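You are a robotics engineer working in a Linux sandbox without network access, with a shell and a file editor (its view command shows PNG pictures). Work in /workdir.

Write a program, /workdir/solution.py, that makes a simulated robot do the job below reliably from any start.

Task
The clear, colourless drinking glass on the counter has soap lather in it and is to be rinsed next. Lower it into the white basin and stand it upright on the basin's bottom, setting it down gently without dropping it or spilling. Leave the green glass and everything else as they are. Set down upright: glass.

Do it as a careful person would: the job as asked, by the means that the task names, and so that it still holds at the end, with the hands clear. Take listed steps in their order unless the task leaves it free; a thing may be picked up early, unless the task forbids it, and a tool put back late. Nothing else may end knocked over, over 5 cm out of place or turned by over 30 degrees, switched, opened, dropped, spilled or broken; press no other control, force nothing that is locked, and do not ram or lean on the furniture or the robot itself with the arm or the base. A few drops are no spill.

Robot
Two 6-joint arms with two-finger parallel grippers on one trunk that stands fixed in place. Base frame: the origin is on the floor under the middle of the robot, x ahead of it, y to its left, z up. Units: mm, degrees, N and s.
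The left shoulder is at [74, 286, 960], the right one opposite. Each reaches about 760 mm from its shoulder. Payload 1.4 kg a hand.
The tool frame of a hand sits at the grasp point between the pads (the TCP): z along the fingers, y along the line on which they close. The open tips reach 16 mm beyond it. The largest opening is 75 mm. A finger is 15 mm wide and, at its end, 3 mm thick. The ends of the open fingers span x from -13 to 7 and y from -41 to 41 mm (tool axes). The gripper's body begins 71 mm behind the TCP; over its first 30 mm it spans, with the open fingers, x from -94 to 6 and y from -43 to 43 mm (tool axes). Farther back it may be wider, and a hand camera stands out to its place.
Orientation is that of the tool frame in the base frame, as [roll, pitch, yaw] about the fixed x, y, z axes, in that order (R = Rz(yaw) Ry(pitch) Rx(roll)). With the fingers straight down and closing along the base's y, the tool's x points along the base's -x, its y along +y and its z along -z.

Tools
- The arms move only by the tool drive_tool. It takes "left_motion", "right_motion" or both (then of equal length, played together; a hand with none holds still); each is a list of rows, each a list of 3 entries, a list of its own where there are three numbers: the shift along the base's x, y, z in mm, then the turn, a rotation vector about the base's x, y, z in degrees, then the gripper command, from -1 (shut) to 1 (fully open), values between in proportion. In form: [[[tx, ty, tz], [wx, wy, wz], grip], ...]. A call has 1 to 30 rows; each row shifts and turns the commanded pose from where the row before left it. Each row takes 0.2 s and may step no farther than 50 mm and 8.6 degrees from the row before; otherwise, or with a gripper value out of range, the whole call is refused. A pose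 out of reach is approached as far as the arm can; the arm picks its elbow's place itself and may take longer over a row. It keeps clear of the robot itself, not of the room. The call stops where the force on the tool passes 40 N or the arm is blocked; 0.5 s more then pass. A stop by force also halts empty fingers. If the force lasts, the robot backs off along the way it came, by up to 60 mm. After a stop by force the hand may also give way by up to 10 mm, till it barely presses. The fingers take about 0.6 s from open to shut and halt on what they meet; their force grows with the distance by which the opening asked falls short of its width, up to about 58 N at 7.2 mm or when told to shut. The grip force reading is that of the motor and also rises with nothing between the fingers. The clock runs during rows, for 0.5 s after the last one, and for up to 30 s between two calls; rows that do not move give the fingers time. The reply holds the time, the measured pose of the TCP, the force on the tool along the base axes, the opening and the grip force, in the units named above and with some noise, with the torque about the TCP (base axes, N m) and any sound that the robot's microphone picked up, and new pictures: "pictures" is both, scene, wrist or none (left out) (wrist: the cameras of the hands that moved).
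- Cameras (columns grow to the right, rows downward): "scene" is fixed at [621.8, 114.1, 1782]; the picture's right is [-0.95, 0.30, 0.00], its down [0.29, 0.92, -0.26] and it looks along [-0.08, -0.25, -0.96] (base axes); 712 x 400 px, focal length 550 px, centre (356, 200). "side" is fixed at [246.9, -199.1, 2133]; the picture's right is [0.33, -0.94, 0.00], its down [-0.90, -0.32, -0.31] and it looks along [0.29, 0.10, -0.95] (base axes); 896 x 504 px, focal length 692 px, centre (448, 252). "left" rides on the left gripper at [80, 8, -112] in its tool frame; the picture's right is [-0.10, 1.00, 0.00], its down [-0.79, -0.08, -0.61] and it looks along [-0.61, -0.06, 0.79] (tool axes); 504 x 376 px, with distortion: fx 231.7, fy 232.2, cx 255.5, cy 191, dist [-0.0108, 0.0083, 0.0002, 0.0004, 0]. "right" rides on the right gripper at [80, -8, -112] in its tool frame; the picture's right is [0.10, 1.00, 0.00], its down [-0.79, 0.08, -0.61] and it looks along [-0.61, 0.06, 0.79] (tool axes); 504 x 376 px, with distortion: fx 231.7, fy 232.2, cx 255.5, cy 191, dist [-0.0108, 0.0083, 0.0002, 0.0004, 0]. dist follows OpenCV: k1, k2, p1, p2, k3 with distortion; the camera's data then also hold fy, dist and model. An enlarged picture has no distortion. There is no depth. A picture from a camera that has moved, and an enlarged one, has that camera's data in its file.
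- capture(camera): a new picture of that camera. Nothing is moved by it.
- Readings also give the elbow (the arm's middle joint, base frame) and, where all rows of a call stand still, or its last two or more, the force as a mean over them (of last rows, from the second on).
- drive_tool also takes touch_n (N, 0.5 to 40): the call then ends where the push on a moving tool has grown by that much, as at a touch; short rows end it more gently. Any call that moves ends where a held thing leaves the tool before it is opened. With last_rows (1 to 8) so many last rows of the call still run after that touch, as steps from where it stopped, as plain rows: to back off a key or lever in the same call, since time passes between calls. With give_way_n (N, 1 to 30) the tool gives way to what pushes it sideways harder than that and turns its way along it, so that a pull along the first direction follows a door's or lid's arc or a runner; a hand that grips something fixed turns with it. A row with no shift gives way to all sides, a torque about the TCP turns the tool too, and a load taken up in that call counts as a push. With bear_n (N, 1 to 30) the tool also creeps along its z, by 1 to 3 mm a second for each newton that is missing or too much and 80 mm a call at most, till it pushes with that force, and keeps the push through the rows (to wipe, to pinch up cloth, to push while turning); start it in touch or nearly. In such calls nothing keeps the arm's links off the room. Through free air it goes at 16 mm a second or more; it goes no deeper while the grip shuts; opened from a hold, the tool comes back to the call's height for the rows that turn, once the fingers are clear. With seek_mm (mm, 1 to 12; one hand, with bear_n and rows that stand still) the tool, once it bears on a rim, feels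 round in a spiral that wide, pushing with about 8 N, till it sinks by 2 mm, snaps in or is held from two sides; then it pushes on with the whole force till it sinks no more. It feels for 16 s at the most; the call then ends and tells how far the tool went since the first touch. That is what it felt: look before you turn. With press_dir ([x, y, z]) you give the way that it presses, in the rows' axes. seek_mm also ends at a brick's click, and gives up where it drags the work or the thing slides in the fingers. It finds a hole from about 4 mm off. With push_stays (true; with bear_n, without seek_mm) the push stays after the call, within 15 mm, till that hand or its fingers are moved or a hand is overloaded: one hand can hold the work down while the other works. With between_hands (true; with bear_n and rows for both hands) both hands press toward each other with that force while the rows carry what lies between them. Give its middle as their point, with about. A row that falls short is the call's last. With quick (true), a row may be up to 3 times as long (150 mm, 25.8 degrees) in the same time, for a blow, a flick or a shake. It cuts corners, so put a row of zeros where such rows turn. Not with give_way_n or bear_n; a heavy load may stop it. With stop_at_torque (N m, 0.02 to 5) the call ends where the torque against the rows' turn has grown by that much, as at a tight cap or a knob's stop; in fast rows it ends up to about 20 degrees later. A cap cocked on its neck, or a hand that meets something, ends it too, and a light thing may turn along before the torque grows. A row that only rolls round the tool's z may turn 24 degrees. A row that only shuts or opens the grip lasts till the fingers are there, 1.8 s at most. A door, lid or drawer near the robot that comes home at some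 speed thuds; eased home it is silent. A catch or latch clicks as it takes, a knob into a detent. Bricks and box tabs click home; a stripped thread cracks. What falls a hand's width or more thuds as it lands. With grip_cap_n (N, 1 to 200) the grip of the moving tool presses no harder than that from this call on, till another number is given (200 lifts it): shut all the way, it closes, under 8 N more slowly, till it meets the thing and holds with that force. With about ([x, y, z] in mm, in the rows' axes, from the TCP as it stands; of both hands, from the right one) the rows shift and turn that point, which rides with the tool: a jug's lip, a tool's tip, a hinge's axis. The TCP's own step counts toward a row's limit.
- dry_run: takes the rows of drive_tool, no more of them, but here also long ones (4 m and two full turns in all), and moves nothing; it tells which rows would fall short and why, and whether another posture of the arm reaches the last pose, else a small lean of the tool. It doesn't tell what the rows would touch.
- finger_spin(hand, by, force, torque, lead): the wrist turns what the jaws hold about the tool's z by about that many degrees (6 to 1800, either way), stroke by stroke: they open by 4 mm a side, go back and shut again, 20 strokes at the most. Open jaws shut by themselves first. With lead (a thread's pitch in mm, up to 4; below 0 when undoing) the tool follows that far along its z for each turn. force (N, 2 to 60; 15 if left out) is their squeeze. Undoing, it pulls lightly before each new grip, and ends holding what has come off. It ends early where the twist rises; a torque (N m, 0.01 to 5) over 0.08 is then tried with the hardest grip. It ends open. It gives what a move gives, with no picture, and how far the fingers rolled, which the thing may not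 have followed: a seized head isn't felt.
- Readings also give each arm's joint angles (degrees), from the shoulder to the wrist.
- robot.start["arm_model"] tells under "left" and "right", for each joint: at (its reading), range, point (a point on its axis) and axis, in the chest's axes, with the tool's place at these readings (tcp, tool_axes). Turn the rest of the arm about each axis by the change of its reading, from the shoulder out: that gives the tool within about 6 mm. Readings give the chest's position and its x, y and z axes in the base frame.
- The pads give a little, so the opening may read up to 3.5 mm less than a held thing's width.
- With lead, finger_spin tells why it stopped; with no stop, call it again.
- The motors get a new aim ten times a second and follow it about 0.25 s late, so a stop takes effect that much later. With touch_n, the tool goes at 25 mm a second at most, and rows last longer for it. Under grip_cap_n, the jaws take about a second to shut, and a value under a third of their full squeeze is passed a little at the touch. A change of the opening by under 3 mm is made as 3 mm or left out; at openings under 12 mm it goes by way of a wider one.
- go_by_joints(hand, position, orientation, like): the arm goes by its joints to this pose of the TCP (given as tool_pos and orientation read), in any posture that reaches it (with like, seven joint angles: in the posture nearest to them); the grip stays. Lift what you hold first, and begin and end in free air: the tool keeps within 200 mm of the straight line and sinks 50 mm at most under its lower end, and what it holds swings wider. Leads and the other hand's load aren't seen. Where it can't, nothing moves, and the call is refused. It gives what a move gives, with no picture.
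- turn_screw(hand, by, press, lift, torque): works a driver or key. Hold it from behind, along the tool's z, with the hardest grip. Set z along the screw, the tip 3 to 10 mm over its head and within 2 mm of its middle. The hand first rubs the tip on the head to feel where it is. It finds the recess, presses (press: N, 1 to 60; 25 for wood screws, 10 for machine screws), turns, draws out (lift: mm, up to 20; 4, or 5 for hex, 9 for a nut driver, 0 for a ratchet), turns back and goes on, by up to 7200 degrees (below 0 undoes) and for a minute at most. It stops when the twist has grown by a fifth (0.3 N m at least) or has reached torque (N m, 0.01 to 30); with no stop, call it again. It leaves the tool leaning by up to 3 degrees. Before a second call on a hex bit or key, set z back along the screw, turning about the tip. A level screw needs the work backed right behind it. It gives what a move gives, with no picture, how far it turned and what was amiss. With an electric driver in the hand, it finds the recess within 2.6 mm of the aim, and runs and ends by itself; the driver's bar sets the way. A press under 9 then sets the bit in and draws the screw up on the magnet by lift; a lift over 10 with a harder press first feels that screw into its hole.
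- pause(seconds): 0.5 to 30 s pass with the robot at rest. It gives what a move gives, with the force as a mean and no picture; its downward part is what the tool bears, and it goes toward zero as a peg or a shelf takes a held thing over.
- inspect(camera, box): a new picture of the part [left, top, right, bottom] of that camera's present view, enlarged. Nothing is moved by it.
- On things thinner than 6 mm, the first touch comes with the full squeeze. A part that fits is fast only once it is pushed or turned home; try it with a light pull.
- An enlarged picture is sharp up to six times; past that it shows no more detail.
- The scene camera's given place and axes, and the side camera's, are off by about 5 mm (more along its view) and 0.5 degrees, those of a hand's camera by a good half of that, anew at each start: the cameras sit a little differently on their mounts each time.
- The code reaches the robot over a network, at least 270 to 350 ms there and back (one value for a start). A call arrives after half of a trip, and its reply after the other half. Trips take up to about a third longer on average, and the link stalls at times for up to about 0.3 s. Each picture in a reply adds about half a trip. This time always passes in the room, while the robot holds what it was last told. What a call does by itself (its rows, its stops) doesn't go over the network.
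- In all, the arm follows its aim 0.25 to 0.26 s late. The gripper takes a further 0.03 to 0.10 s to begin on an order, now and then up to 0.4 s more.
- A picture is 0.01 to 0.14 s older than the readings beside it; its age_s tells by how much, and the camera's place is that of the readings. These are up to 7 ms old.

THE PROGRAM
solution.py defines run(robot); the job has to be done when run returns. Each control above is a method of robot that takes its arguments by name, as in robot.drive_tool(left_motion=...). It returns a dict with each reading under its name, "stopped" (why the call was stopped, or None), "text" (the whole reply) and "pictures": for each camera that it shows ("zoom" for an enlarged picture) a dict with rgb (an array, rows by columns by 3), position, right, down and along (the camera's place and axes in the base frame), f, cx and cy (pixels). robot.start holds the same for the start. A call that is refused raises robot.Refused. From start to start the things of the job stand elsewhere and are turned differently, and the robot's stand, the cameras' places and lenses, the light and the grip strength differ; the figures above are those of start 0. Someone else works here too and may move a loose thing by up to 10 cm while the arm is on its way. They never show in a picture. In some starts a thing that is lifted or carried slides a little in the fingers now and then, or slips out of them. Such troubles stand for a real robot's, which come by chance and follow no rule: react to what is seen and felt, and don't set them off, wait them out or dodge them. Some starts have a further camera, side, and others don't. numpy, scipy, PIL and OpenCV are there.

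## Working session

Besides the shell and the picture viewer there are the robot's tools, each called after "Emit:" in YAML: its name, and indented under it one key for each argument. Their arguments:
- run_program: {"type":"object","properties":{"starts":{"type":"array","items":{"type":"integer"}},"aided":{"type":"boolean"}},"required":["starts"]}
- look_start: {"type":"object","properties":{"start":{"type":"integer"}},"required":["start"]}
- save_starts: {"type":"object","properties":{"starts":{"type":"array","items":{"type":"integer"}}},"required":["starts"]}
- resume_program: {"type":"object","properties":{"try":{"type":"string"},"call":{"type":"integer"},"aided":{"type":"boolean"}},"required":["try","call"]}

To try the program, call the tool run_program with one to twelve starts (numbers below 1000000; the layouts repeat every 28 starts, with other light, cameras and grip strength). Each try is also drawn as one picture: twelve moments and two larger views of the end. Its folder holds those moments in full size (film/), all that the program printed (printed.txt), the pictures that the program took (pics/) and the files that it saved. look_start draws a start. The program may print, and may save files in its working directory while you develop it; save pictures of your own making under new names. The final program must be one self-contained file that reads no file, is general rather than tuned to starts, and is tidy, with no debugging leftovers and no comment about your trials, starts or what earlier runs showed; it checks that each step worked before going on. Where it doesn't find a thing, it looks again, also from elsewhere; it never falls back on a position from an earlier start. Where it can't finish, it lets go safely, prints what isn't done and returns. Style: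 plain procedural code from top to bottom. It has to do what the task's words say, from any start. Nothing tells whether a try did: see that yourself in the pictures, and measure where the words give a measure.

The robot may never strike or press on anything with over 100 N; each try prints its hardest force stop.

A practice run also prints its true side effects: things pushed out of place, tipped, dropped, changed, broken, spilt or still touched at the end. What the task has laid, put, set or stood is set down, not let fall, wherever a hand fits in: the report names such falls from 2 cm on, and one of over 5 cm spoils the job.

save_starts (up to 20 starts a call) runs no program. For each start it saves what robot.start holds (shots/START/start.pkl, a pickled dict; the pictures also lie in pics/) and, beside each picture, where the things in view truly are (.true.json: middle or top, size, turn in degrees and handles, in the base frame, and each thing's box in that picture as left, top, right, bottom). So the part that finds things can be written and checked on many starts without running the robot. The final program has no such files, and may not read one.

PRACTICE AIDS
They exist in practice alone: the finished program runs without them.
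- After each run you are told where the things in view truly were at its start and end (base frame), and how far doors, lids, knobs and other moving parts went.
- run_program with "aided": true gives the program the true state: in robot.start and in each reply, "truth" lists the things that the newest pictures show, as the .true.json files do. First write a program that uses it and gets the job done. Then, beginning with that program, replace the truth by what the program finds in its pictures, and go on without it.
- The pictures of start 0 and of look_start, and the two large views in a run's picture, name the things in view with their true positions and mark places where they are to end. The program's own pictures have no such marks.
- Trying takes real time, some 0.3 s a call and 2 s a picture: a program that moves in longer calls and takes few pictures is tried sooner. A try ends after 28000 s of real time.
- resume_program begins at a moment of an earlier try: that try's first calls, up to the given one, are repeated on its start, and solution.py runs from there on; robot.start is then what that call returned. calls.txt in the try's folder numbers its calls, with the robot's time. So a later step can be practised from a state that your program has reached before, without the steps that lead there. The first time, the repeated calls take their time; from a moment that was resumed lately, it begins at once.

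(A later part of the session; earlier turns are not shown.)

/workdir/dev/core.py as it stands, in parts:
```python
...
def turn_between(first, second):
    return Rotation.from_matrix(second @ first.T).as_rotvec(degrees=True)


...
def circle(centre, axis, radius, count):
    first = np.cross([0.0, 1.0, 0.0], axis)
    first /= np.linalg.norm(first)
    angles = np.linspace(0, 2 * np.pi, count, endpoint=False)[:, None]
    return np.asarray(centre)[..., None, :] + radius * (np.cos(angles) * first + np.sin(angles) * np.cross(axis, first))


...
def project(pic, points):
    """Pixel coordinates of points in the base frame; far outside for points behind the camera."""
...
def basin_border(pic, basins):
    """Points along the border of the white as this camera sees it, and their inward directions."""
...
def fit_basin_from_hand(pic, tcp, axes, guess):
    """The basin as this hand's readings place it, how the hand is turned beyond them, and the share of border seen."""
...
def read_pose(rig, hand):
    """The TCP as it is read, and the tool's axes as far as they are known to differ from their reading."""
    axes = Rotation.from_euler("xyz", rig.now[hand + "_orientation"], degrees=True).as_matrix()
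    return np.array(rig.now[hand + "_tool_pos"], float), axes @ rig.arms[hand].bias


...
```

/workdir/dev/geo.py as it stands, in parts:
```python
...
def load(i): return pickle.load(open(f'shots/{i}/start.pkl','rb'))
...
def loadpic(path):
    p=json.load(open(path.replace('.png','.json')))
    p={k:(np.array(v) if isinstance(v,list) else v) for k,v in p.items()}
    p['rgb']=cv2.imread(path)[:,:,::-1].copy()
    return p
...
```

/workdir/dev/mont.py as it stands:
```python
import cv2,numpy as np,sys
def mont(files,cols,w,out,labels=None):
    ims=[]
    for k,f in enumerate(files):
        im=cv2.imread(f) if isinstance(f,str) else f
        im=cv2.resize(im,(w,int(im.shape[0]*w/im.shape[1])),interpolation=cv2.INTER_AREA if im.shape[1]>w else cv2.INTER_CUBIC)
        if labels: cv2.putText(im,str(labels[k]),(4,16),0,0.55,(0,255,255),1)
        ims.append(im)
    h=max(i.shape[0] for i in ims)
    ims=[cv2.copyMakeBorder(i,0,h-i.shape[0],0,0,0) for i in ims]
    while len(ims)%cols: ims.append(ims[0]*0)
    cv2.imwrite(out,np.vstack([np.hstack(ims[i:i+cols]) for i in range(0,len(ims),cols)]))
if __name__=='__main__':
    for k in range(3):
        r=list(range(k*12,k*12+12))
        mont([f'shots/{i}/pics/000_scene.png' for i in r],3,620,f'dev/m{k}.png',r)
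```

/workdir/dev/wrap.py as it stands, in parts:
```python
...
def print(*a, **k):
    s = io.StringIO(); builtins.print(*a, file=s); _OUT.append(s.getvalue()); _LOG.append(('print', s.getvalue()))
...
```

```bash
cd /workdir && cat > dev/bf.py <<'EOF'
import sys; sys.path.insert(0,'dev')
import core as c, geo, numpy as np, pickle, cv2, glob,re
from types import SimpleNamespace as S
from mont import mont
np.set_printoptions(precision=1,suppress=True)
ims=[];labs=[]
for g in sys.argv[1:]:
  for d in sorted(glob.glob('runs/'+g)):
    f=[f for f in sorted(glob.glob(d+'/pics/*_left.png')) if '/000' not in f][0]
    pic=geo.loadpic(f)
    L=[l for l in pickle.load(open(d+'/log.pkl','rb')) if l[0]=='drive_tool']
    rig=S(now=L[1][2],arms={'left':S(bias=np.eye(3))}); tcp,axes=c.read_pose(rig,'left')
    n=int(d.split('start')[-1])%28
    true=np.array([717 if n in (15,18) else 667, 53 if n in (2,5,11,27) else 103,0.])
    guess=np.array([float(v) for v in re.findall(r'-?\d+\.?\d*',[l for l in open(d+'/trace.txt') if l.startswith('DBG basin [')][0])[:3]])
    c.print=lambda *a:None
    basin,err,share=c.fit_basin_from_hand(pic,tcp,axes,guess)
    print(d[5:],basin-true,c.turn_between(np.eye(3),err),round(share,2))
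    im=cv2.resize(np.clip(pic['rgb'][:,:,::-1]*1.3,0,255).astype(np.uint8),None,fx=2,fy=2)[60:560]
    points,_=c.basin_border(pic,basin)
    for p in c.project(pic,tcp+(points-tcp)@err):
        cv2.circle(im,(int(2*p[0]+1),int(2*p[1]+1)-60),2,(0,0,255),-1)
    ims.append(im); labs.append(d[5:])
mont(ims,min(3,len(ims)),660,'dev/m.png',labs)
EOF
python3 dev/bf.py 013_start11 013_start14 013_start13
```

```text
013_start11 [ -1.8 -66.8   0. ] [ 0.4  6.4 -6.6] 0.34
013_start14 [ -0.1 -14.3  -0.6] [-2.4  3.3  2. ] 0.64
013_start13 [  2.1 -10.4   0. ] [-1.7  1.8  0.1] 0.66
```

View /workdir/dev/m.png

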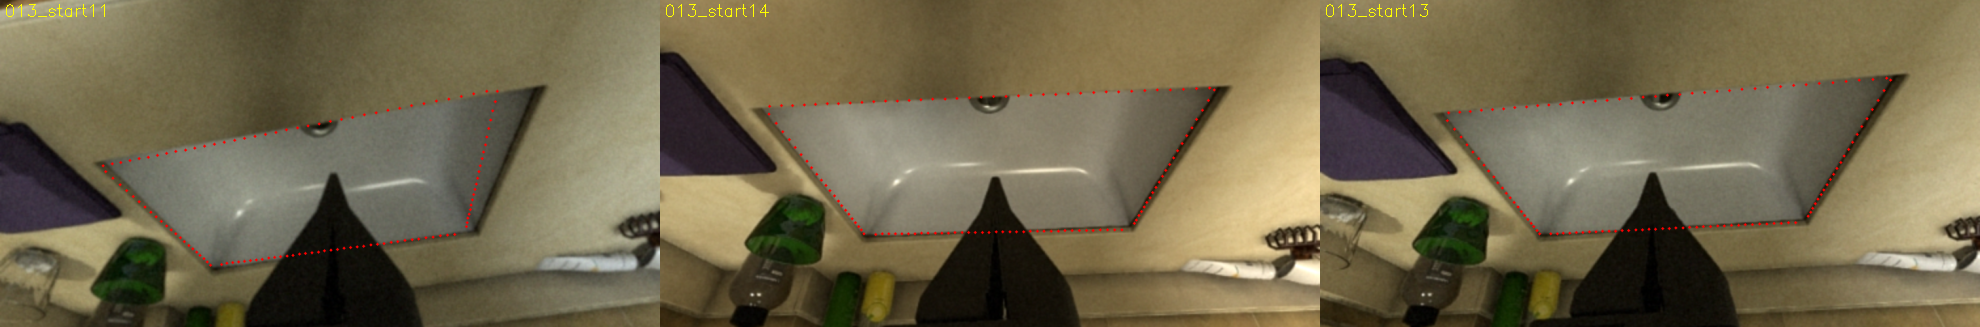

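```bash
cd /workdir && wc -l dev/core.py && sed -n 1,330p dev/core.py
```

```text
901 dev/core.py
"""Stand the clear drinking glass upright on the bottom of the white basin.

The glass is wider than the grippers open, so a hand pinches its wall at the rim.
Only the left hand has room at the basin's bottom. A glass beyond its reach is first
brought over by the right hand and stood on the counter in front of the basin.

Lengths are in mm and angles in degrees. The glass is known by the middle of its rim,
the basin by the x, y and yaw of its opening.
"""
from types import SimpleNamespace

import cv2
import numpy as np
from scipy import ndimage, optimize
from scipy.spatial.transform import Rotation

UP = np.array([0.0, 0.0, 1.0])

# Measures of the washstand and the glasses. The basin's own x points away from the robot.
COUNTER_Z = 820.0
BASIN_HALF = np.array([139.0, 233.0])
BASIN_DEPTH = 140.0
SEAM_DEPTHS = ((12.0, 13.0), (8.0, 18.0))  # where the white begins under the near, far, right and left edge
FRONT_LANE, RELAY_Y = -208.0, 75.0  # the middle of the strip in front of the basin, and where that strip is wide
RIM_RADIUS, RIM_HEIGHT = 38.7, 83.0
GREEN_RADIUS, GREEN_HEIGHT = 41.5, 74.0

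# The arms and the pinch.
JOINTS = [0, 1, 3, 4, 5, 6]
FRICTION_LAG = np.array([0.25, 0.9, 0.7, 0.4, 0.5, 0.3])
CAMERA_BODY, CAMERA_RADIUS = np.array([86.0, 0.0, -120.0]), 20.0
PINCH_RADIUS, PINCH_DEPTH, WALL_TAPER = 35.5, 9.0, 5.0
ENTRY_OPENING = 44.0
HOVER = 44.0
CARRY_LIFT = 40.0


class Unfinished(Exception):
    """The job cannot be carried on."""


class Setback(Exception):
    """A step went wrong, but a new look and a new try may mend it."""


# ---------------------------------------------------------------- geometry

def turn(vector):
    return Rotation.from_rotvec(vector, degrees=True).as_matrix()


def turn_between(first, second):
    return Rotation.from_matrix(second @ first.T).as_rotvec(degrees=True)


def level_direction(heading):
    return turn(heading * UP)[:, 0]


def tool_axes(heading, slope, lean=0.0):
    """Fingers tipped from straight down by slope towards heading, and leaning sideways by lean."""
    return turn(heading * UP) @ turn([lean, 0, 0]) @ turn([0, -slope, 0]) @ np.diag([-1.0, 1.0, -1.0])


def from_basin(basin, x, y, z):
    return np.array([basin[0], basin[1], z]) + turn(basin[2] * UP) @ [x, y, 0.0]


def to_basin(basin, point):
    return (turn(-basin[2] * UP) @ (point - [basin[0], basin[1], 0.0]))[:2]


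def circle(centre, axis, radius, count):
    first = np.cross([0.0, 1.0, 0.0], axis)
    first /= np.linalg.norm(first)
    angles = np.linspace(0, 2 * np.pi, count, endpoint=False)[:, None]
    return np.asarray(centre)[..., None, :] + radius * (np.cos(angles) * first + np.sin(angles) * np.cross(axis, first))


def over_basin(basin, point):
    return bool(np.all(np.abs(to_basin(basin, point)) < BASIN_HALF))


def tilt(axis):
    return np.degrees(np.arccos(np.clip(axis[2], -1, 1)))


def elevation(eye, point):
    return np.degrees(np.arctan2(eye[2] - point[2], level_distance(eye, point)))


def level_distance(first, second):
    return np.linalg.norm((np.asarray(first) - second)[..., :2], axis=-1)


# ---------------------------------------------------------------- pictures

def project(pic, points):
    """Pixel coordinates of points in the base frame; far outside for points behind the camera."""
    offset = np.asarray(points, float) - pic["position"]
    depth = offset @ pic["along"]
    x = offset @ pic["right"] / np.maximum(depth, 1.0)
    y = offset @ pic["down"] / np.maximum(depth, 1.0)
    if pic.get("dist") is not None:
        k1, k2, p1, p2, k3 = pic["dist"]
        r2 = np.minimum(x * x + y * y, 4.0)
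        gain = 1 + k1 * r2 + k2 * r2 ** 2 + k3 * r2 ** 3
        x, y = (x * gain + 2 * p1 * x * y + p2 * (r2 + 2 * x * x),
                y * gain + 2 * p2 * x * y + p1 * (r2 + 2 * y * y))
    pixels = np.stack([pic["cx"] + pic["f"] * x, pic["cy"] + pic.get("fy", pic["f"]) * y], -1) - 0.5
    return np.where(depth[..., None] > 1.0, pixels, -1e4)


def pixels_per_mm(pic, point):
    return pic["f"] / max((np.asarray(point) - pic["position"]) @ pic["along"], 50.0)


def sample(image, pixels):
    """Interpolated values of a one-channel image, NaN outside it."""
    return ndimage.map_coordinates(image, [pixels[..., 1], pixels[..., 0]], order=1, cval=np.nan)


def log_colour(pic, blur):
    return np.log(cv2.GaussianBlur(pic["rgb"].astype(np.float32), (0, 0), blur) + 8.0)


def take_picture(rig, camera):
    """A new picture. That of a hand is placed by how the hand is known to be turned beyond its reading."""
    pic = dict(rig.robot.capture(camera=camera)["pictures"][camera])
    if camera in rig.arms:
        tcp, axes = read_pose(rig, camera)
        error = axes @ rig.arms[camera].bias @ axes.T
        pic["position"] = tcp + error @ (pic["position"] - tcp)
        pic.update({key: error @ pic[key] for key in ("right", "down", "along")})
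    return pic


def enlarge(rig, camera, pic, point, reach):
    """An enlarged picture of what lies within reach of a point, or None if that is out of view."""
    middle, half = project(pic, point), reach * pixels_per_mm(pic, point)
    size = pic["rgb"].shape[1::-1]
    low, high = np.maximum(middle - half, 0), np.minimum(middle + half, size)
    if np.any(high - low < half):
        return None
    return rig.robot.inspect(camera=camera, box=[int(v) for v in (*low, *high)])["pictures"]["zoom"]


# ---------------------------------------------------------------- seeing a rim

def outline(pic, centre, axis, radius, count):
    """Pixels along a circle in space, with the unit normals of its image."""
    pixels = project(pic, circle(centre, axis, radius, count))
    tangent = np.roll(pixels, -1, -2) - np.roll(pixels, 1, -2)
    tangent /= np.linalg.norm(tangent, axis=-1, keepdims=True) + 1e-9
    return pixels, tangent[..., ::-1] * [1, -1]


def line_depth(middle, one, other):
    """How much darker the middle is than both of its sides."""
    return np.maximum(np.minimum(2 * np.minimum(one, other), (one + other) / 2 + middle) - 2 * middle, 0)


def shifted(image, dx, dy):
    return cv2.warpAffine(image, np.float32([[1, 0, dx], [0, 1, dy]]), image.shape[::-1], borderMode=cv2.BORDER_REPLICATE)


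def line_maps(pic, scale, slack):
    """For 12 directions, whether a dark line as thin as a rim passes within slack mm of each pixel (0 to 1)."""
    grey = log_colour(pic, max(0.5, 0.45 * scale)).mean(-1)
    gap = max(1.6, 2.2 * scale)
    near = cv2.getStructuringElement(cv2.MORPH_ELLIPSE, (2 * max(1, round(slack * scale)) + 1,) * 2)
    maps = []
    for angle in np.arange(12) * np.pi / 12:
        dx, dy = gap * np.cos(angle), gap * np.sin(angle)
        line = (grey + shifted(grey, -0.6 * dy, 0.6 * dx) + shifted(grey, 0.6 * dy, -0.6 * dx)) / 3
        maps.append(cv2.dilate(np.tanh(line_depth(line, shifted(line, dx, dy), shifted(line, -dx, -dy)) / 0.12), near))
    return np.stack(maps)


def ring_support(maps, pixels, normals):
    """The mean line strength along outlines."""
    which = np.rint(np.arctan2(normals[..., 1], normals[..., 0]) * 12 / np.pi).astype(int) % 12
    col, row = np.rint(pixels[..., 0]).astype(int), np.rint(pixels[..., 1]).astype(int)
    inside = (col >= 0) & (col < maps.shape[2]) & (row >= 0) & (row < maps.shape[1])
    return (maps[which, row * inside, col * inside] * inside).mean(-1)


def ring_seeds(pic, middle, reach, radius, rises, count):
    """The likeliest places for a level ring within reach of middle, count of them for each rise above it."""
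    maps = line_maps(pic, pixels_per_mm(pic, middle), 1.5)
    steps = np.arange(-reach, reach + 0.1, 2.5)
    seeds = []
    for rise in rises:
        grid = middle + np.stack(np.meshgrid(steps, steps, [rise], indexing="ij"), -1)[:, :, 0]
        score = np.array([ring_support(maps, *outline(pic, line, UP, radius, 40)) for line in grid])
        score -= 0.7 * ndimage.uniform_filter(score, 12)
        peaks = np.argwhere(score == ndimage.maximum_filter(score, 7))
        seeds += [grid[i, j] for i, j in peaks[np.argsort(-score[tuple(peaks.T)])[:count]]]
    return seeds


def fit_ring(pic, centre, radius, height_sd, tilt_sd):
    """Fit a ring to the dark line near its outline; height_sd and tilt_sd say how freely it may rise and tip.

    Gives its centre, its axis and its cover, the share of it that lies on the line."""
    scale = pixels_per_mm(pic, centre)
    grey = log_colour(pic, max(0.5, 0.35 * scale)).mean(-1)
    unit = max(0.8, 0.6 * scale)
    gap = round(2 * max(1.6, 2.2 * scale) / unit)

    def ring(x):
        return centre + x[:3], turn([x[3], x[4], 0.0]) @ UP

    def misses(x):
        return ((project(pic, circle(*ring(x), radius, 120)) - found) * normals).sum(1) / unit

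    x = np.zeros(5)
    for width in (7, 4, 3, 2, 2):
        pixels, normals = outline(pic, *ring(x), radius, 120)
        steps = np.arange(-2 * width - gap, 2 * width + gap + 1) * unit / 2
        profile = sample(grey, pixels[:, None] + steps[:, None] * normals[:, None])
        profile = (profile + np.roll(profile, 1, 0) + np.roll(profile, -1, 0)) / 3
        depth = np.nan_to_num(line_depth(profile[:, gap:-gap], profile[:, :-2 * gap], profile[:, 2 * gap:]))
        steps = steps[gap:-gap]
        best = np.argmax(depth * (1 - 0.5 * (steps / steps[-1]) ** 2), 1)
        weight = np.tanh(depth[np.arange(len(best)), best] / 0.08)
        found = pixels + steps[best, None] * normals
        x = optimize.least_squares(lambda x: np.r_[weight * misses(x), x[2] / height_sd, x[3:] / tilt_sd],
                                   x, loss="cauchy", f_scale=max(0.7, width / 4), max_nfev=15).x
    centre, axis, cover = *ring(x), float(np.mean(weight * (np.abs(misses(x)) < 1.2)))
    return SimpleNamespace(centre=centre, axis=axis, cover=cover)


def green_share(pic, centre):
    """The share of green pixels within a rim."""
    red, green, blue = np.moveaxis(log_colour(pic, 1.0), -1, 0)
    pixels = project(pic, np.concatenate([circle(centre, UP, radius, 36) for radius in (20, 27, 33)]))
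    return float(np.mean(sample(green - np.maximum(red, blue), pixels) > 0.18))


def clear_rim(pic, middle, reach, level):
    """The rim of the clear glass within reach of middle, or None. Unless level, its height and tilt are free."""
    rises, height_sd, tilt_sd = ((0,), 2.0, 0.3) if level else (range(-30, 31, 10), 10.0, 5.0)
    seeds = ring_seeds(pic, middle, reach, RIM_RADIUS, rises, 3)
    rings = [fit_ring(pic, seed, RIM_RADIUS, height_sd, tilt_sd) for seed in seeds if elevation(pic["position"], seed) > 14]
    print("DBG rings", [(round(r.cover, 2), r.centre, np.degrees(r.axis[:2]), round(green_share(pic, r.centre), 2)) for r in sorted(rings, key=lambda r: -r.cover)[:1]], np.array(sorted(100 * r.cover for r in rings)[::-1][:10]).astype(int))
    rings = [ring for ring in rings if ring.cover > 0.6 and abs(ring.centre[2] - middle[2]) < 40
             and tilt(ring.axis) < 13 and green_share(pic, ring.centre) < 0.25]
    return max(rings, key=lambda ring: ring.cover, default=None)


def green_rim(pic, middle, reach):
    """The middle of the green glass's rim within reach of middle, or None."""
    seeds = ring_seeds(pic, middle, reach, GREEN_RADIUS, (0,), 2)
    ring = max((fit_ring(pic, seed, GREEN_RADIUS, 2.0, 0.3) for seed in seeds), key=lambda ring: ring.cover)
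    print("DBG green", ring.centre, ring.cover)
    return ring.centre if ring.cover > 0.4 else None


# ---------------------------------------------------------------- seeing the basin

def whiteness(pic):
    """High on white and grey, low on the beige counter and on purple, NaN where it is too dark to tell."""
    colour = log_colour(pic, 0.8)
    red, green, blue = np.moveaxis(colour, -1, 0)
    white = blue - (red + green) / 2 - 4 * np.maximum((red + blue) / 2 - green - 0.08, 0)
    return np.where(colour.mean(-1) > np.log(30), np.clip(white, -0.36, 0.0), np.nan)


def basin_border(pic, basins):
    """Points along the border of the white as this camera sees it, and their inward directions."""
    spots, inward, depths = [], [], []
    for k in (0, 1):
        for sign, depth in zip((-1.0, 1.0), SEAM_DEPTHS[k]):
            for place in np.arange(15 - BASIN_HALF[1 - k], BASIN_HALF[1 - k] - 10, 12.0):
                spots.append(np.roll([sign * BASIN_HALF[k], place], k))
                inward.append(np.roll([-sign, 0.0], k))
                depths.append(depth)
    frame = np.swapaxes(turn(basins[..., 2:] * UP)[..., :2], -1, -2)
    inward = np.array(inward) @ frame
    points = np.array(spots) @ frame + (basins * [1, 1, 0] + COUNTER_Z * UP)[..., None, :]
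    points[..., 2] -= depths * (((pic["position"] - points) * inward).sum(-1) > 0)
    return points, inward


def basin_contrast(pic, white, basins, margin):
    """The share of each basin's border that is white inside and beige outside."""
    points, inward = basin_border(pic, basins)
    outside, inside, deep = (sample(white, project(pic, points + k * inward)) for k in (-margin, margin, 60.0))
    inside = np.where(deep + 0.05 < inside, deep + 0.05, inside)
    return np.nan_to_num(np.tanh((inside - outside) / 0.12)).mean(-1)


def fit_basin(pic, white, xs, ys):
    """The best basin among those with their middle at xs and ys, refined, and the contrast along its border."""
    basins = np.stack(np.meshgrid(xs, ys, [-8.0, 0.0, 8.0]), -1).reshape(-1, 3)
    basin = basins[np.argmax(basin_contrast(pic, white, basins, 14.0))]
    for step, margin in ((4.0, 8.0), (2.0, 4.0), (1.0, 2.5)):
        basins = basin + np.stack(np.meshgrid(*[np.arange(-4, 5) * step] * 3), -1).reshape(-1, 3) * [1, 1, 0.3]
        basin = basins[np.argmax(basin_contrast(pic, white, basins, margin))]
    return basin, float(basin_contrast(pic, white, basin, 6.0))


def mask_hand(white, pic, tcp, axes):
    """Blank out the shut fingers and the gripper's body in the picture of that hand."""
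    fingers = [[x, y * w, z] for y in (-1, 1) for x, w, z in ((7, 5, 20), (-13, 5, 20), (7, 32, -55), (-94, 32, -55))]
    body = [[x, y, z] for y in (-50, 50) for x in (10, -94) for z in (-55, -130)]
    mask = np.zeros(white.shape, np.uint8)
    for part in (fingers, body):
        cv2.fillConvexPoly(mask, cv2.convexHull(project(pic, tcp + np.array(part) @ axes.T).astype(np.int32)), 1)
    return np.where(cv2.dilate(mask, np.ones((15, 15), np.uint8)) > 0, np.nan, white)


def fit_basin_from_hand(pic, tcp, axes, guess):
    """The basin as this hand's readings place it, how the hand is turned beyond them, and the share of border seen."""
    white = mask_hand(whiteness(pic), pic, tcp, axes)
    near = np.arange(-72, 73, 12.0)
    basin, _ = fit_basin(pic, white, guess[0] + near, guess[1] + near)
    swing = (guess[2] - basin[2]) * UP
    basin = np.r_[(tcp + turn(swing) @ (basin * [1, 1, 0] - tcp))[:2], guess[2]]

    def border(x, inset):
        points, inward = basin_border(pic, basin + [x[0], x[1], 0.0])
        return project(pic, tcp + (points + inset * inward + x[2] * UP - tcp) @ turn(x[3:]))

    def misses(x):
        return ((border(x, 0.0) - found) * normals).sum(1)

    x = np.r_[0.0, 0.0, 0.0, swing]
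    for width in (24, 16, 12, 6, 4):
```

```bash
cd /workdir && sed -n 330,640p dev/core.py
```

```text
    for width in (24, 16, 12, 6, 4):
        pixels = border(x, 0.0)
        normals = border(x, 5.0) - pixels
        normals /= np.linalg.norm(normals, axis=1, keepdims=True) + 1e-9
        steps = np.arange(-width - 3, width + 3.1, 0.5)
        profile = sample(white, pixels[:, None] + steps[:, None] * normals[:, None])
        rise = np.nan_to_num(profile[:, 12:] - profile[:, :-12] + profile[:, 8:-4] - profile[:, 4:-8])
        best = np.argmax(rise, 1)
        weight = np.clip(rise[np.arange(len(best)), best] / 0.15 - 0.5, 0, 1)
        found = pixels + steps[6:-6][best, None] * normals
        x = optimize.least_squares(lambda x: np.r_[weight * misses(x), x[2] / 4.0, x[3:] / 5.0],
                                   x, loss="cauchy", f_scale=width / 4).x
    print("DBG basin fit", basin, x)
    return basin + [x[0], x[1], 0.0], turn(x[3:]), float(np.mean(weight * (np.abs(misses(x)) < 2)))


# ---------------------------------------------------------------- arms

def read_pose(rig, hand):
    """The TCP as it is read, and the tool's axes as far as they are known to differ from their reading."""
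    axes = Rotation.from_euler("xyz", rig.now[hand + "_orientation"], degrees=True).as_matrix()
    return np.array(rig.now[hand + "_tool_pos"], float), axes @ rig.arms[hand].bias


def correct_hand(rig, hand, error):
    """Take into account from now on that the hand was seen to be turned by error about its TCP."""
    arm, axes = rig.arms[hand], read_pose(rig, hand)[1]
    change = axes.T @ error @ axes
    arm.bias, arm.aim = arm.bias @ change, (arm.aim[0], arm.aim[1] @ change)


def other(hand):
    return "left" if hand == "right" else "right"


def read_joints(rig, hand):
    return np.array(rig.now[hand + "_joint angles"], float)[JOINTS]


def make_rig(robot):
    """Everything that is kept from call to call: the last readings, and each arm's model and last command."""
    start = robot.start
    rig = SimpleNamespace(robot=robot, now=start, arms={}, hold=None,
                          cameras=[name for name in ("scene", "side") if name in start["pictures"]])
    chest, origin = np.array(start["chest axes"], float).T, np.array(start["chest position"], float)
    for hand in ("left", "right"):
        model = start["arm_model"][hand]
        axes = np.array(model["axis"], float)[JOINTS] @ chest.T
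        rig.arms[hand] = SimpleNamespace(
            at=np.array(model["at"], float)[JOINTS], limits=np.array(model["range"], float)[JOINTS],
            points=np.array(model["point"], float)[JOINTS] @ chest.T + origin,
            axes=axes / np.linalg.norm(axes, axis=1, keepdims=True),
            tcp=chest @ model["tcp"] + origin,
            tool=Rotation.from_matrix(chest @ np.array(model["tool_axes"], float).T).as_matrix(),
            opening=start[hand + "_grip_width"], bias=np.eye(3), sense=np.zeros(6), sag=np.zeros(6))
        rig.arms[hand].aim = read_pose(rig, hand)
    return rig


def forward(arm, joints):
    """The TCP and the tool's axes at these joint angles, and how they change with each joint."""
    rotation, shift, points, axes = np.eye(3), np.zeros(3), [], []
    for point, axis, step in zip(arm.points, arm.axes, turn(arm.axes * (joints - arm.at)[:, None])):
        points.append(rotation @ point + shift)
        axes.append(rotation @ axis)
        shift, rotation = shift + rotation @ (point - step @ point), rotation @ step
    tcp = rotation @ arm.tcp + shift
    return tcp, rotation @ arm.tool @ arm.bias, np.vstack([np.radians(np.cross(axes, tcp - points).T), 5 * np.transpose(axes)])


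def inverse(arm, pose, joints, slack=0.5):
    """The joint angles for a pose, searched from the given ones, or None if they miss it by more than slack."""
    low, high = (arm.limits + [3.0, -3.0]).T
    low[2] = 20.0
    for _ in range(20):
        tcp, axes, jacobian = forward(arm, joints)
        miss = np.r_[pose[0] - tcp, 5 * turn_between(axes, pose[1])]
        if np.linalg.norm(miss) < 0.1:
            break
        step = np.linalg.lstsq(jacobian, miss, rcond=1e-3)[0]
        free = ((joints > low) | (step > 0)) & ((joints < high) | (step < 0))
        step = np.linalg.lstsq(jacobian * free, miss, rcond=1e-3)[0]
        joints = np.clip(joints + step * min(1.0, 20 / (np.abs(step).max() + 1e-9)), low, high)
    return joints if np.linalg.norm(miss) < slack else None


def in_reach(arm, pose, bend):
    """Whether the arm gets to the pose with its elbow still bent by that much."""
    joints = inverse(arm, pose, arm.at)
    return joints is not None and joints[2] >= bend


def azimuth(arm, point):
    return np.degrees(np.arctan2(*(point - arm.points[0])[1::-1]))


def drive(rig, hand, aims, openings=None):
    """Command one pose per row, and an opening with each. False if the robot stopped on the way."""
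    arm = rig.arms[hand]
    openings = openings or [arm.opening] * len(aims)
    for first in range(0, len(aims), 30):
        rows = []
        for aim, opening in zip(aims[first:first + 30], openings[first:]):
            shift, twist = aim[0] - arm.aim[0], turn_between(arm.aim[1], aim[1])
            shift, twist = shift * 49 / max(49, np.linalg.norm(shift)), twist * 8.4 / max(8.4, np.linalg.norm(twist))
            rows.append([shift.tolist(), twist.tolist(), float(np.clip(opening / 37.5 - 1, -1, 1))])
            arm.aim, arm.opening = (arm.aim[0] + shift, turn(twist) @ arm.aim[1]), opening
        rig.now = rig.robot.drive_tool(**{hand + "_motion": rows}, pictures="none")
        if rig.now["stopped"]:
            arm.aim, arm.sense = read_pose(rig, hand), np.zeros(6)
            return False
    return True


def move(rig, hand, poses, speed):
    """Go through poses on straight lines. The command leads each joint by what friction and sag take from it."""
    arm = rig.arms[hand]
    last, joints, aims = read_pose(rig, hand), read_joints(rig, hand), []
    for pose in poses:
        shift, twist = pose[0] - last[0], turn_between(last[1], pose[1])
        count = int(np.ceil(max(np.linalg.norm(shift) / (0.2 * speed), np.linalg.norm(twist) / 4.0, 1.0)))
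        for share in np.arange(1, count + 1) / count:
            wanted = inverse(arm, (last[0] + share * shift, turn(share * twist) @ last[1]), joints, 12.0)
            if wanted is not None:
                arm.sense = np.clip(arm.sense + (wanted - joints) / 0.2, -1, 1)
                joints = wanted
                aims.append(forward(arm, joints + FRICTION_LAG * arm.sense + arm.sag)[:2])
        last = pose
    if wanted is None:
        raise Unfinished(f"the {hand} hand cannot reach {np.round(last[0])}")
    if not drive(rig, hand, aims + aims[-1:]):
        return False
    arm.sag = np.clip(arm.sag + 0.5 * np.clip(joints - read_joints(rig, hand), -1.5, 1.5), -3, 3)
    return True


def settle(rig, hand, pose, speed, tolerance):
    """Go to a pose and correct until the hand reads within the tolerance. False if it does not get there."""
    for _ in range(5):
        if not move(rig, hand, [pose], speed):
            return False
        miss = np.linalg.norm(read_pose(rig, hand)[0] - pose[0])
        if miss < tolerance:
            break
    return miss < tolerance + 3


def set_opening(rig, hand, opening, step=8.0):
    arm = rig.arms[hand]
    count = int(np.ceil(abs(opening - arm.opening) / step))
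    openings = list(np.linspace(arm.opening, opening, count + 1)[1:]) + [opening] * 3
    drive(rig, hand, [arm.aim] * len(openings), openings)


def travel(rig, hand, pose):
    """Take an empty hand to a pose by a way that lies well above the glasses."""
    safe = COUNTER_Z + RIM_HEIGHT + 75
    tcp, axes = read_pose(rig, hand)
    poses = [pose]
    if pose[0][2] < safe:
        poses.insert(0, (pose[0] + (safe - pose[0][2]) * (UP - 0.6 * pose[1][:, 2] * [1, 1, 0]), pose[1]))
    if tcp[2] < safe:
        poses.insert(0, (tcp + (safe - tcp[2]) * (UP - 0.6 * axes[:, 2] * [1, 1, 0]), axes))
    if not move(rig, hand, poses, 160):
        raise Setback(f"the {hand} hand was stopped on its way: {rig.now['stopped']}")


def step_aside(rig, hand):
    """Take a hand back in front of its own shoulder, where it leaves room to the other and to the cameras."""
    place = rig.arms[hand].points[0] * [1, 1, 0] + [210.0, 0.0, COUNTER_Z + 180]
    if np.linalg.norm(read_pose(rig, hand)[0] - place) > 30:
        travel(rig, hand, (place, tool_axes(0, 0)))


def look_pose(arm, rim, heading, slope):
    """A pose from which the hand's camera looks down on the rim from some way off, or None."""
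    for back in range(40, 200, 15):
        pose = rim - back * level_direction(heading) + 95 * UP, tool_axes(heading, min(slope, 42))
        if in_reach(arm, pose, 38):
            return pose
    return None


# ---------------------------------------------------------------- finding things

def fixed_pictures(rig, fresh):
    """Pictures of the fixed cameras, the steepest view first; fresh ones are taken with the hands aside."""
    if fresh:
        for hand in rig.arms:
            step_aside(rig, hand)
    pictures = [(name, take_picture(rig, name) if fresh else rig.robot.start["pictures"][name]) for name in rig.cameras]
    return sorted(pictures, key=lambda item: item[1]["along"][2])


def locate_basin(pictures):
    """The basin from the fixed cameras, or None."""
    fits = []
    for _, pic in pictures:
        basin, contrast = fit_basin(pic, whiteness(pic), np.arange(400, 901, 12.0), np.arange(-400, 501, 12.0))
        if contrast > 0.28:
            fits.append((contrast * pic["along"][2] ** 2, basin))
    return max(fits, key=lambda fit: fit[0])[1] if fits else None


def measure_basin(rig, guess):
    """The basin near guess as the left hand, which is to work in it, sees it from above, or None."""
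    set_opening(rig, "left", 0.0, 25.0)
    for back in range(60, 300, 15):
        pose = from_basin(guess, -BASIN_HALF[0] - back, 0, COUNTER_Z + 180), tool_axes(guess[2], 20)
        if in_reach(rig.arms["left"], pose, 55):
            travel(rig, "left", pose)
            basin, error, share = fit_basin_from_hand(take_picture(rig, "left"), *read_pose(rig, "left"), guess)
            print("DBG basin", guess, basin, share)
            if share < 0.45:
                return None
            correct_hand(rig, "left", error)
            return basin
    return None


def find_basin(rig):
    """The basin. If the fixed cameras do not show it, the left hand looks along the counter."""
    for fresh in (False, True):
        guess = locate_basin(fixed_pictures(rig, fresh))
        basin = None if guess is None else measure_basin(rig, guess)
        if basin is not None:
            return basin
    if guess is not None:
        return guess
    for y in (0.0, 130.0, 260.0):
        basin = measure_basin(rig, np.array([680.0, y, 0.0]))
        if basin is not None:
            return basin
    raise Unfinished("the basin was not found")


def locate_glasses(rig, basin, pictures):
    """The rims of the clear and the green glass on the counter from the fixed cameras; None for one not seen."""
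    middle = np.array([basin[0] - 60, -100.0, COUNTER_Z + RIM_HEIGHT])
    clear = green = None
    for camera, pic in pictures:
        for seed in ring_seeds(pic, middle, 450, RIM_RADIUS, (0,), 5):
            is_green = green_share(pic, seed) > 0.25
            on_counter = -290 < to_basin(basin, seed)[0] < 215 and not over_basin(basin, seed)
            zoom = enlarge(rig, camera, pic, seed, 85) if on_counter and (green if is_green else clear) is None else None
            if zoom is not None and is_green:
                green = green_rim(zoom, seed + (GREEN_HEIGHT - RIM_HEIGHT) * UP, 35)
            elif zoom is not None:
                ring = clear_rim(zoom, seed, 15, True)
                clear = None if ring is None else ring.centre
    return clear, green


def see_glass(rig, hand, rim, reach):
    """The rim of the clear glass near rim in a new picture of this hand, or None.

    The glass stands upright, so the tilt of its rim tells how the hand is turned beyond its reading."""
    ring = clear_rim(take_picture(rig, hand), rim, reach, False)
    if ring is None:
        return None
    tcp, error = read_pose(rig, hand)[0], turn(np.degrees(np.cross(ring.axis, UP)))
    correct_hand(rig, hand, error)
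    print("DBG see", hand, "want", rim, "got", tcp + error @ (ring.centre - tcp))
    return tcp + error @ (ring.centre - tcp)


def search_by_hand(rig, basin):
    """Look over the counter round the basin with the hands' cameras. Gives the rim of the clear glass, or None."""
    for hand, x, y in (("right", 10, -460), ("right", 10, -310), ("right", -150, -460), ("right", -150, -310),
                       ("right", FRONT_LANE, -130), ("left", FRONT_LANE, 50), ("left", -100, 320)):
        spot = from_basin(basin, x, y, COUNTER_Z + RIM_HEIGHT)
        pose = look_pose(rig.arms[hand], spot + 20 * UP, azimuth(rig.arms[hand], spot), 35)
        if pose is not None:
            step_aside(rig, other(hand))
            travel(rig, hand, pose)
            seen = see_glass(rig, hand, spot, 110)
            if seen is not None:
                return seen
    return None


def stands_in_basin(rig, basin):
    """Whether a fixed camera shows the glass standing in the basin."""
    middle = from_basin(basin, 0, 0, COUNTER_Z - BASIN_DEPTH + RIM_HEIGHT)
    for camera, pic in fixed_pictures(rig, True):
        zoom = enlarge(rig, camera, pic, middle, 170)
        if zoom is not None and clear_rim(zoom, middle, 110, False) is not None:
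            return True
    return False


# ---------------------------------------------------------------- planning

def pinch_pose(rim, pinch):
    """The pose of a hand that pinches the wall on its left (side 1) or right (side -1)."""
    ahead, left = level_direction(pinch.heading), level_direction(pinch.heading + 90)
    tcp = rim + pinch.side * PINCH_RADIUS * left + 2.0 * ahead - PINCH_DEPTH * UP
    return tcp, tool_axes(pinch.heading, pinch.slope, -pinch.side * WALL_TAPER)


def raised(pose, height):
    return pose[0] + height * UP, pose[1]


def entry_height(pose):
    """How far above its pose in the basin the hand has to come in for its camera to pass over the counter."""
    return COUNTER_Z + CAMERA_RADIUS + 25 - (pose[0] + pose[1] @ CAMERA_BODY)[2]


def plan_basin(rig, basin):
    """A place beside the drain, and the steepest pinch there that leaves room to the left hand's camera and elbow."""
```

```bash
cd /workdir && sed -n 640,1000p dev/core.py
```

```text
    """A place beside the drain, and the steepest pinch there that leaves room to the left hand's camera and elbow."""
    for least_room, bend in ((26, 36), (15, 28)):
        for slope in range(42, 67, 3):
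            for x, y in ((10, 60), (18, 52)):
                rim = from_basin(basin, x, y, COUNTER_Z - BASIN_DEPTH + RIM_HEIGHT)
                for heading in range(-72, -44, 2):
                    pinch = SimpleNamespace(heading=heading + basin[2], slope=slope, side=-1)
                    pose = pinch_pose(rim, pinch)
                    camera = to_basin(basin, pose[0] + pose[1] @ CAMERA_BODY)
                    room = np.min(BASIN_HALF - [0, 17] - np.abs(camera)) - CAMERA_RADIUS
                    if room > least_room and in_reach(rig.arms["left"], raised(pose, entry_height(pose)), bend):
                        print("DBG plan", x, y, pinch, room)
                        return rim, pinch
    raise Unfinished("the left hand cannot reach the basin's bottom")


def room_beside_green(pose, side, green):
    """How far the outer finger, the camera and the gripper's body stay from the green glass."""
    if green is None:
        return np.inf
    parts = [[0, side * 26, 16], [7, side * 34, -20], [7, side * 50, -55], CAMERA_BODY + [CAMERA_RADIUS, 0, 0]]
    points = pose[0] + np.array(parts) @ pose[1].T
    return np.min(np.hypot(np.maximum(level_distance(points, green) - GREEN_RADIUS - 2, 0),
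                           np.maximum(points[:, 2] - green[2], 0)))


def plan_pinch(rig, hand, rim, green, final):
    """The handiest pinch that is in easy reach and clear of the green glass, or None.

    The left hand has to take the glass as it will hold it in the basin, which is the final pinch."""
    arm = rig.arms[hand]
    if hand == "left":
        heading, slopes, sides = final.heading + 15, [final.slope], [final.side]
    else:
        heading, slopes, sides = azimuth(arm, rim), range(42, 67, 3), (1, -1)
    options = [(abs(swing) + 2 * k + 40 * j, SimpleNamespace(heading=heading + swing, slope=slope, side=side))
               for swing in range(-45, 46, 15) for k, slope in enumerate(slopes) for j, side in enumerate(sides)]
    for room, bend in ((18, 38), (8, 28)):
        for _, pinch in sorted(options, key=lambda option: option[0]):
            pose = pinch_pose(rim, pinch)
            if room_beside_green(pose, pinch.side, green) > room and in_reach(arm, raised(pose, HOVER), bend):
                print("DBG pinch", hand, pinch)
                return pinch
    return None


def plan_route(start, goal, green, basin):
    """Corners of a way over the counter, round the green glass and the basin's corner, and the lift it needs."""
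    x0, y0 = to_basin(basin, start)
    corner = from_basin(basin, FRONT_LANE, max(y0, -BASIN_HALF[1] - 10), start[2])
    for x in np.arange(max(x0, FRONT_LANE), FRONT_LANE - 1, -20.0):
        route = [from_basin(basin, x, y0, start[2]), corner, goal]
        line = np.concatenate([np.linspace(a, b, 30) for a, b in zip([start] + route, route)])
        if green is None or level_distance(line, green).min() > min(115, level_distance(start, green) - 1):
            return route, CARRY_LIFT
    return [corner, goal], GREEN_HEIGHT + 25


# ---------------------------------------------------------------- handling the glass

def has_glass(rig, hand):
    return 1.0 < rig.now[hand + "_grip_width"] < 16


def close_in(rig, hand, rim, green, final):
    """Bring the open hand over the glass, guided by its camera. Gives the rim as seen by it, and the pinch."""
    pinch = plan_pinch(rig, hand, rim, green, final)
    look = None if pinch is None else look_pose(rig.arms[hand], rim, pinch.heading, pinch.slope - 5)
    if look is None:
        raise Unfinished("no hand can take hold of the glass where it stands")
    set_opening(rig, hand, ENTRY_OPENING, 25.0)
    for _ in range(2):
        travel(rig, hand, look)
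        seen = see_glass(rig, hand, rim, 60)
        if seen is None or level_distance(seen, rim) > 45:
            raise Setback("the glass is not where it was")
        pinch = plan_pinch(rig, hand, seen, None if green is None else green + seen - rim, final)
        if pinch is None:
            raise Setback("the glass is hard to reach")
        hover = raised(pinch_pose(seen, pinch), HOVER)
        settle(rig, hand, hover, 80, 6.0)
        if elevation(hover[0] + hover[1] @ CAMERA_BODY, seen) < 19:
            break
        near = clear_rim(take_picture(rig, hand), seen, 25, False)
        if near is not None and np.linalg.norm(near.centre - seen) < 12:
            return (seen + near.centre) / 2, pinch
    return seen, pinch


def take_glass(rig, hand, rim, green, final):
    """Pinch the wall of the glass."""
    step_aside(rig, other(hand))
    rim, pinch = close_in(rig, hand, rim, green, final)
    pose = pinch_pose(rim, pinch)
    settle(rig, hand, raised(pose, 28), 40, 6.0)
    if settle(rig, hand, pose, 30, 3.5):
        set_opening(rig, hand, 0.0)
        if has_glass(rig, hand):
            rig.hold = SimpleNamespace(hand=hand, pinch=pinch, rim=rim, sag=rig.arms[hand].sag,
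                                       trail=[(read_pose(rig, hand)[0], pose[1])], width=rig.now[hand + "_grip_width"])
            return rig.hold
    let_go(rig, hand)
    raise Setback("the fingers missed the wall of the glass")


def held_pose(hold, rim, heading):
    """The pose that holds the glass upright with its rim at the given place."""
    spin = turn((heading - hold.pinch.heading) * UP)
    tcp, axes = hold.trail[0]
    return rim + spin @ (tcp - hold.rim), spin @ axes


def check_hold(rig):
    hand = rig.hold.hand
    if not has_glass(rig, hand):
        rig.hold = None
        raise Setback("the glass slipped out of the fingers")
    if rig.now["stopped"]:
        raise Setback(f"the {hand} hand was stopped with the glass: {rig.now['stopped']}")


def carry(rig, pose, speed, tolerance=None):
    """Take the held glass to a pose, as closely as the tolerance asks, and check that it is still held."""
    if tolerance is None:
        move(rig, rig.hold.hand, [pose], speed)
    else:
        settle(rig, rig.hold.hand, pose, speed, tolerance)
    check_hold(rig)
    rig.hold.trail.append(pose)


def lower_to_rest(rig, pose):
    """Lower the glass in small steps until the hand follows no more. Gives how far above pose that is, or None.

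    The joints' friction can halt the hand for a few steps too, so a halt that comes early has to last longer."""
    hand = rig.hold.hand
    arm = rig.arms[hand]
    places = [read_pose(rig, hand)[0] - pose[0]]
    while len(places) < 30 and places[-1][2] > -30:
        step = 0.6 * (places[0] - places[-1]) * [1, 1, 0] - 5 * UP
        drive(rig, hand, [(arm.aim[0] + share * step, arm.aim[1]) for share in (0.5, 1, 1)])
        check_hold(rig)
        places.append(read_pose(rig, hand)[0] - pose[0])
        steps = int(np.clip(3 + places[-1][2] / 5, 3, 6))
        if len(places) > steps and places[-1 - steps][2] - places[-1][2] < steps:
            return places[-1][2]
    return None


def let_go(rig, hand):
    """Take the push off the hand, open it gently and draw it up out of the glass."""
    arm = rig.arms[hand]
    pose = read_pose(rig, hand)
    arm.sense = np.zeros(6)
    drive(rig, hand, [forward(arm, read_joints(rig, hand) + arm.sag)[:2]] * 2)
    set_opening(rig, hand, ENTRY_OPENING, 5.0)
    rig.hold = None
    move(rig, hand, [raised(pose, HOVER + 10)], 40)


def set_down(rig, pose):
    """Stand the held glass on what lies under it at about the given pose, and let go once it rests."""
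    hold = rig.hold
    carry(rig, raised(pose, 44), 70, 6.0)
    carry(rig, raised(pose, 18), 35)
    height = lower_to_rest(rig, pose)
    print("DBG rest", height)
    if height is None or height > 18:
        raise Setback("the glass did not come to rest where it should")
    rig.arms[hold.hand].sag = hold.sag
    let_go(rig, hold.hand)


def put_back(rig):
    """Take a glass that is still held back the way it came, and stand it where it was taken."""
    start, *trail = rig.hold.trail
    for pose in trail[::-1]:
        carry(rig, pose, 70)
    set_down(rig, start)


def carry_to_front(rig, basin, green, heading):
    """Lift the glass and take it over the counter to the strip in front of the basin. Gives its place there."""
    hold = rig.hold
    place = from_basin(basin, FRONT_LANE, RELAY_Y, hold.rim[2])
    route, lift = plan_route(hold.rim, place, green, basin)
    print("DBG route", route, lift)
    carry(rig, held_pose(hold, hold.rim + lift * UP, hold.pinch.heading), 50, 8.0)
    for before, point in zip([hold.rim] + route, route):
        if level_distance(before, point) > 30:
            carry(rig, held_pose(hold, point + lift * UP, heading(point)), 100)
    return place


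def relay(rig, basin, rim, green, final):
    """Stand the glass with the right hand in front of the basin. Gives where it was left."""
    arm = rig.arms["right"]
    hold = take_glass(rig, "right", rim, green, final)
    place = carry_to_front(rig, basin, green, lambda point: azimuth(arm, point))
    set_down(rig, held_pose(hold, place, azimuth(arm, place)))
    return np.r_[place[:2], COUNTER_Z + RIM_HEIGHT]


def put_in_basin(rig, basin, rim, green, final, goal):
    """Stand the glass with the left hand on the basin's bottom. True if that hand's camera then shows it upright."""
    hold = take_glass(rig, "left", rim, green, final)
    x, y = to_basin(basin, goal)
    entry = entry_height(pinch_pose(goal, final))
    goal = from_basin(basin, x, y, hold.rim[2] - BASIN_DEPTH)
    pose = held_pose(hold, goal, final.heading)
    carry_to_front(rig, basin, green, lambda point: hold.pinch.heading)
    carry(rig, held_pose(hold, from_basin(basin, 70 - BASIN_HALF[0], y, hold.rim[2] + 25), final.heading), 100)
    carry(rig, raised(pose, entry), 100, 10.0)
    set_down(rig, pose)
    move(rig, "left", [raised(pose, entry)], 60)
    return clear_rim(take_picture(rig, "left"), goal, 40, False) is not None


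# ---------------------------------------------------------------- the job

def do_job(rig):
    basin = find_basin(rig)
    goal, final = plan_basin(rig, basin)
    rim, green = locate_glasses(rig, basin, fixed_pictures(rig, False))
    for _ in range(10):
        if rim is None:
            rim, green = locate_glasses(rig, basin, fixed_pictures(rig, True))
        if rim is None and stands_in_basin(rig, basin):
            return
        if rim is None:
            rim = search_by_hand(rig, basin)
        if rim is None:
            raise Unfinished("the clear glass is not seen standing on the counter or in the basin")
        try:
            if plan_pinch(rig, "left", rim, green, final) is None:
                rim = relay(rig, basin, rim, green, final)
            elif put_in_basin(rig, basin, rim, green, final, goal):
                return
            else:
                rim = None
        except Setback as setback:
            print(f"Looking again: {setback}.")
            if rig.hold is not None:
                put_back(rig)
            rim = None
    raise Unfinished("too many tries went wrong")


def run(robot):
    rig = make_rig(robot)
    try:
        do_job(rig)
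        print("The clear glass stands upright in the basin.")
    except (Unfinished, Setback, robot.Refused) as trouble:
        print(f"Not done: the clear glass does not stand in the basin, because {trouble}.")
    try:
        if rig.hold is not None:
            put_back(rig)
        for hand in rig.arms:
            step_aside(rig, hand)
    except (Unfinished, Setback, robot.Refused) as trouble:
        print(f"Not done: the hands are not clear, because {trouble}.")
```

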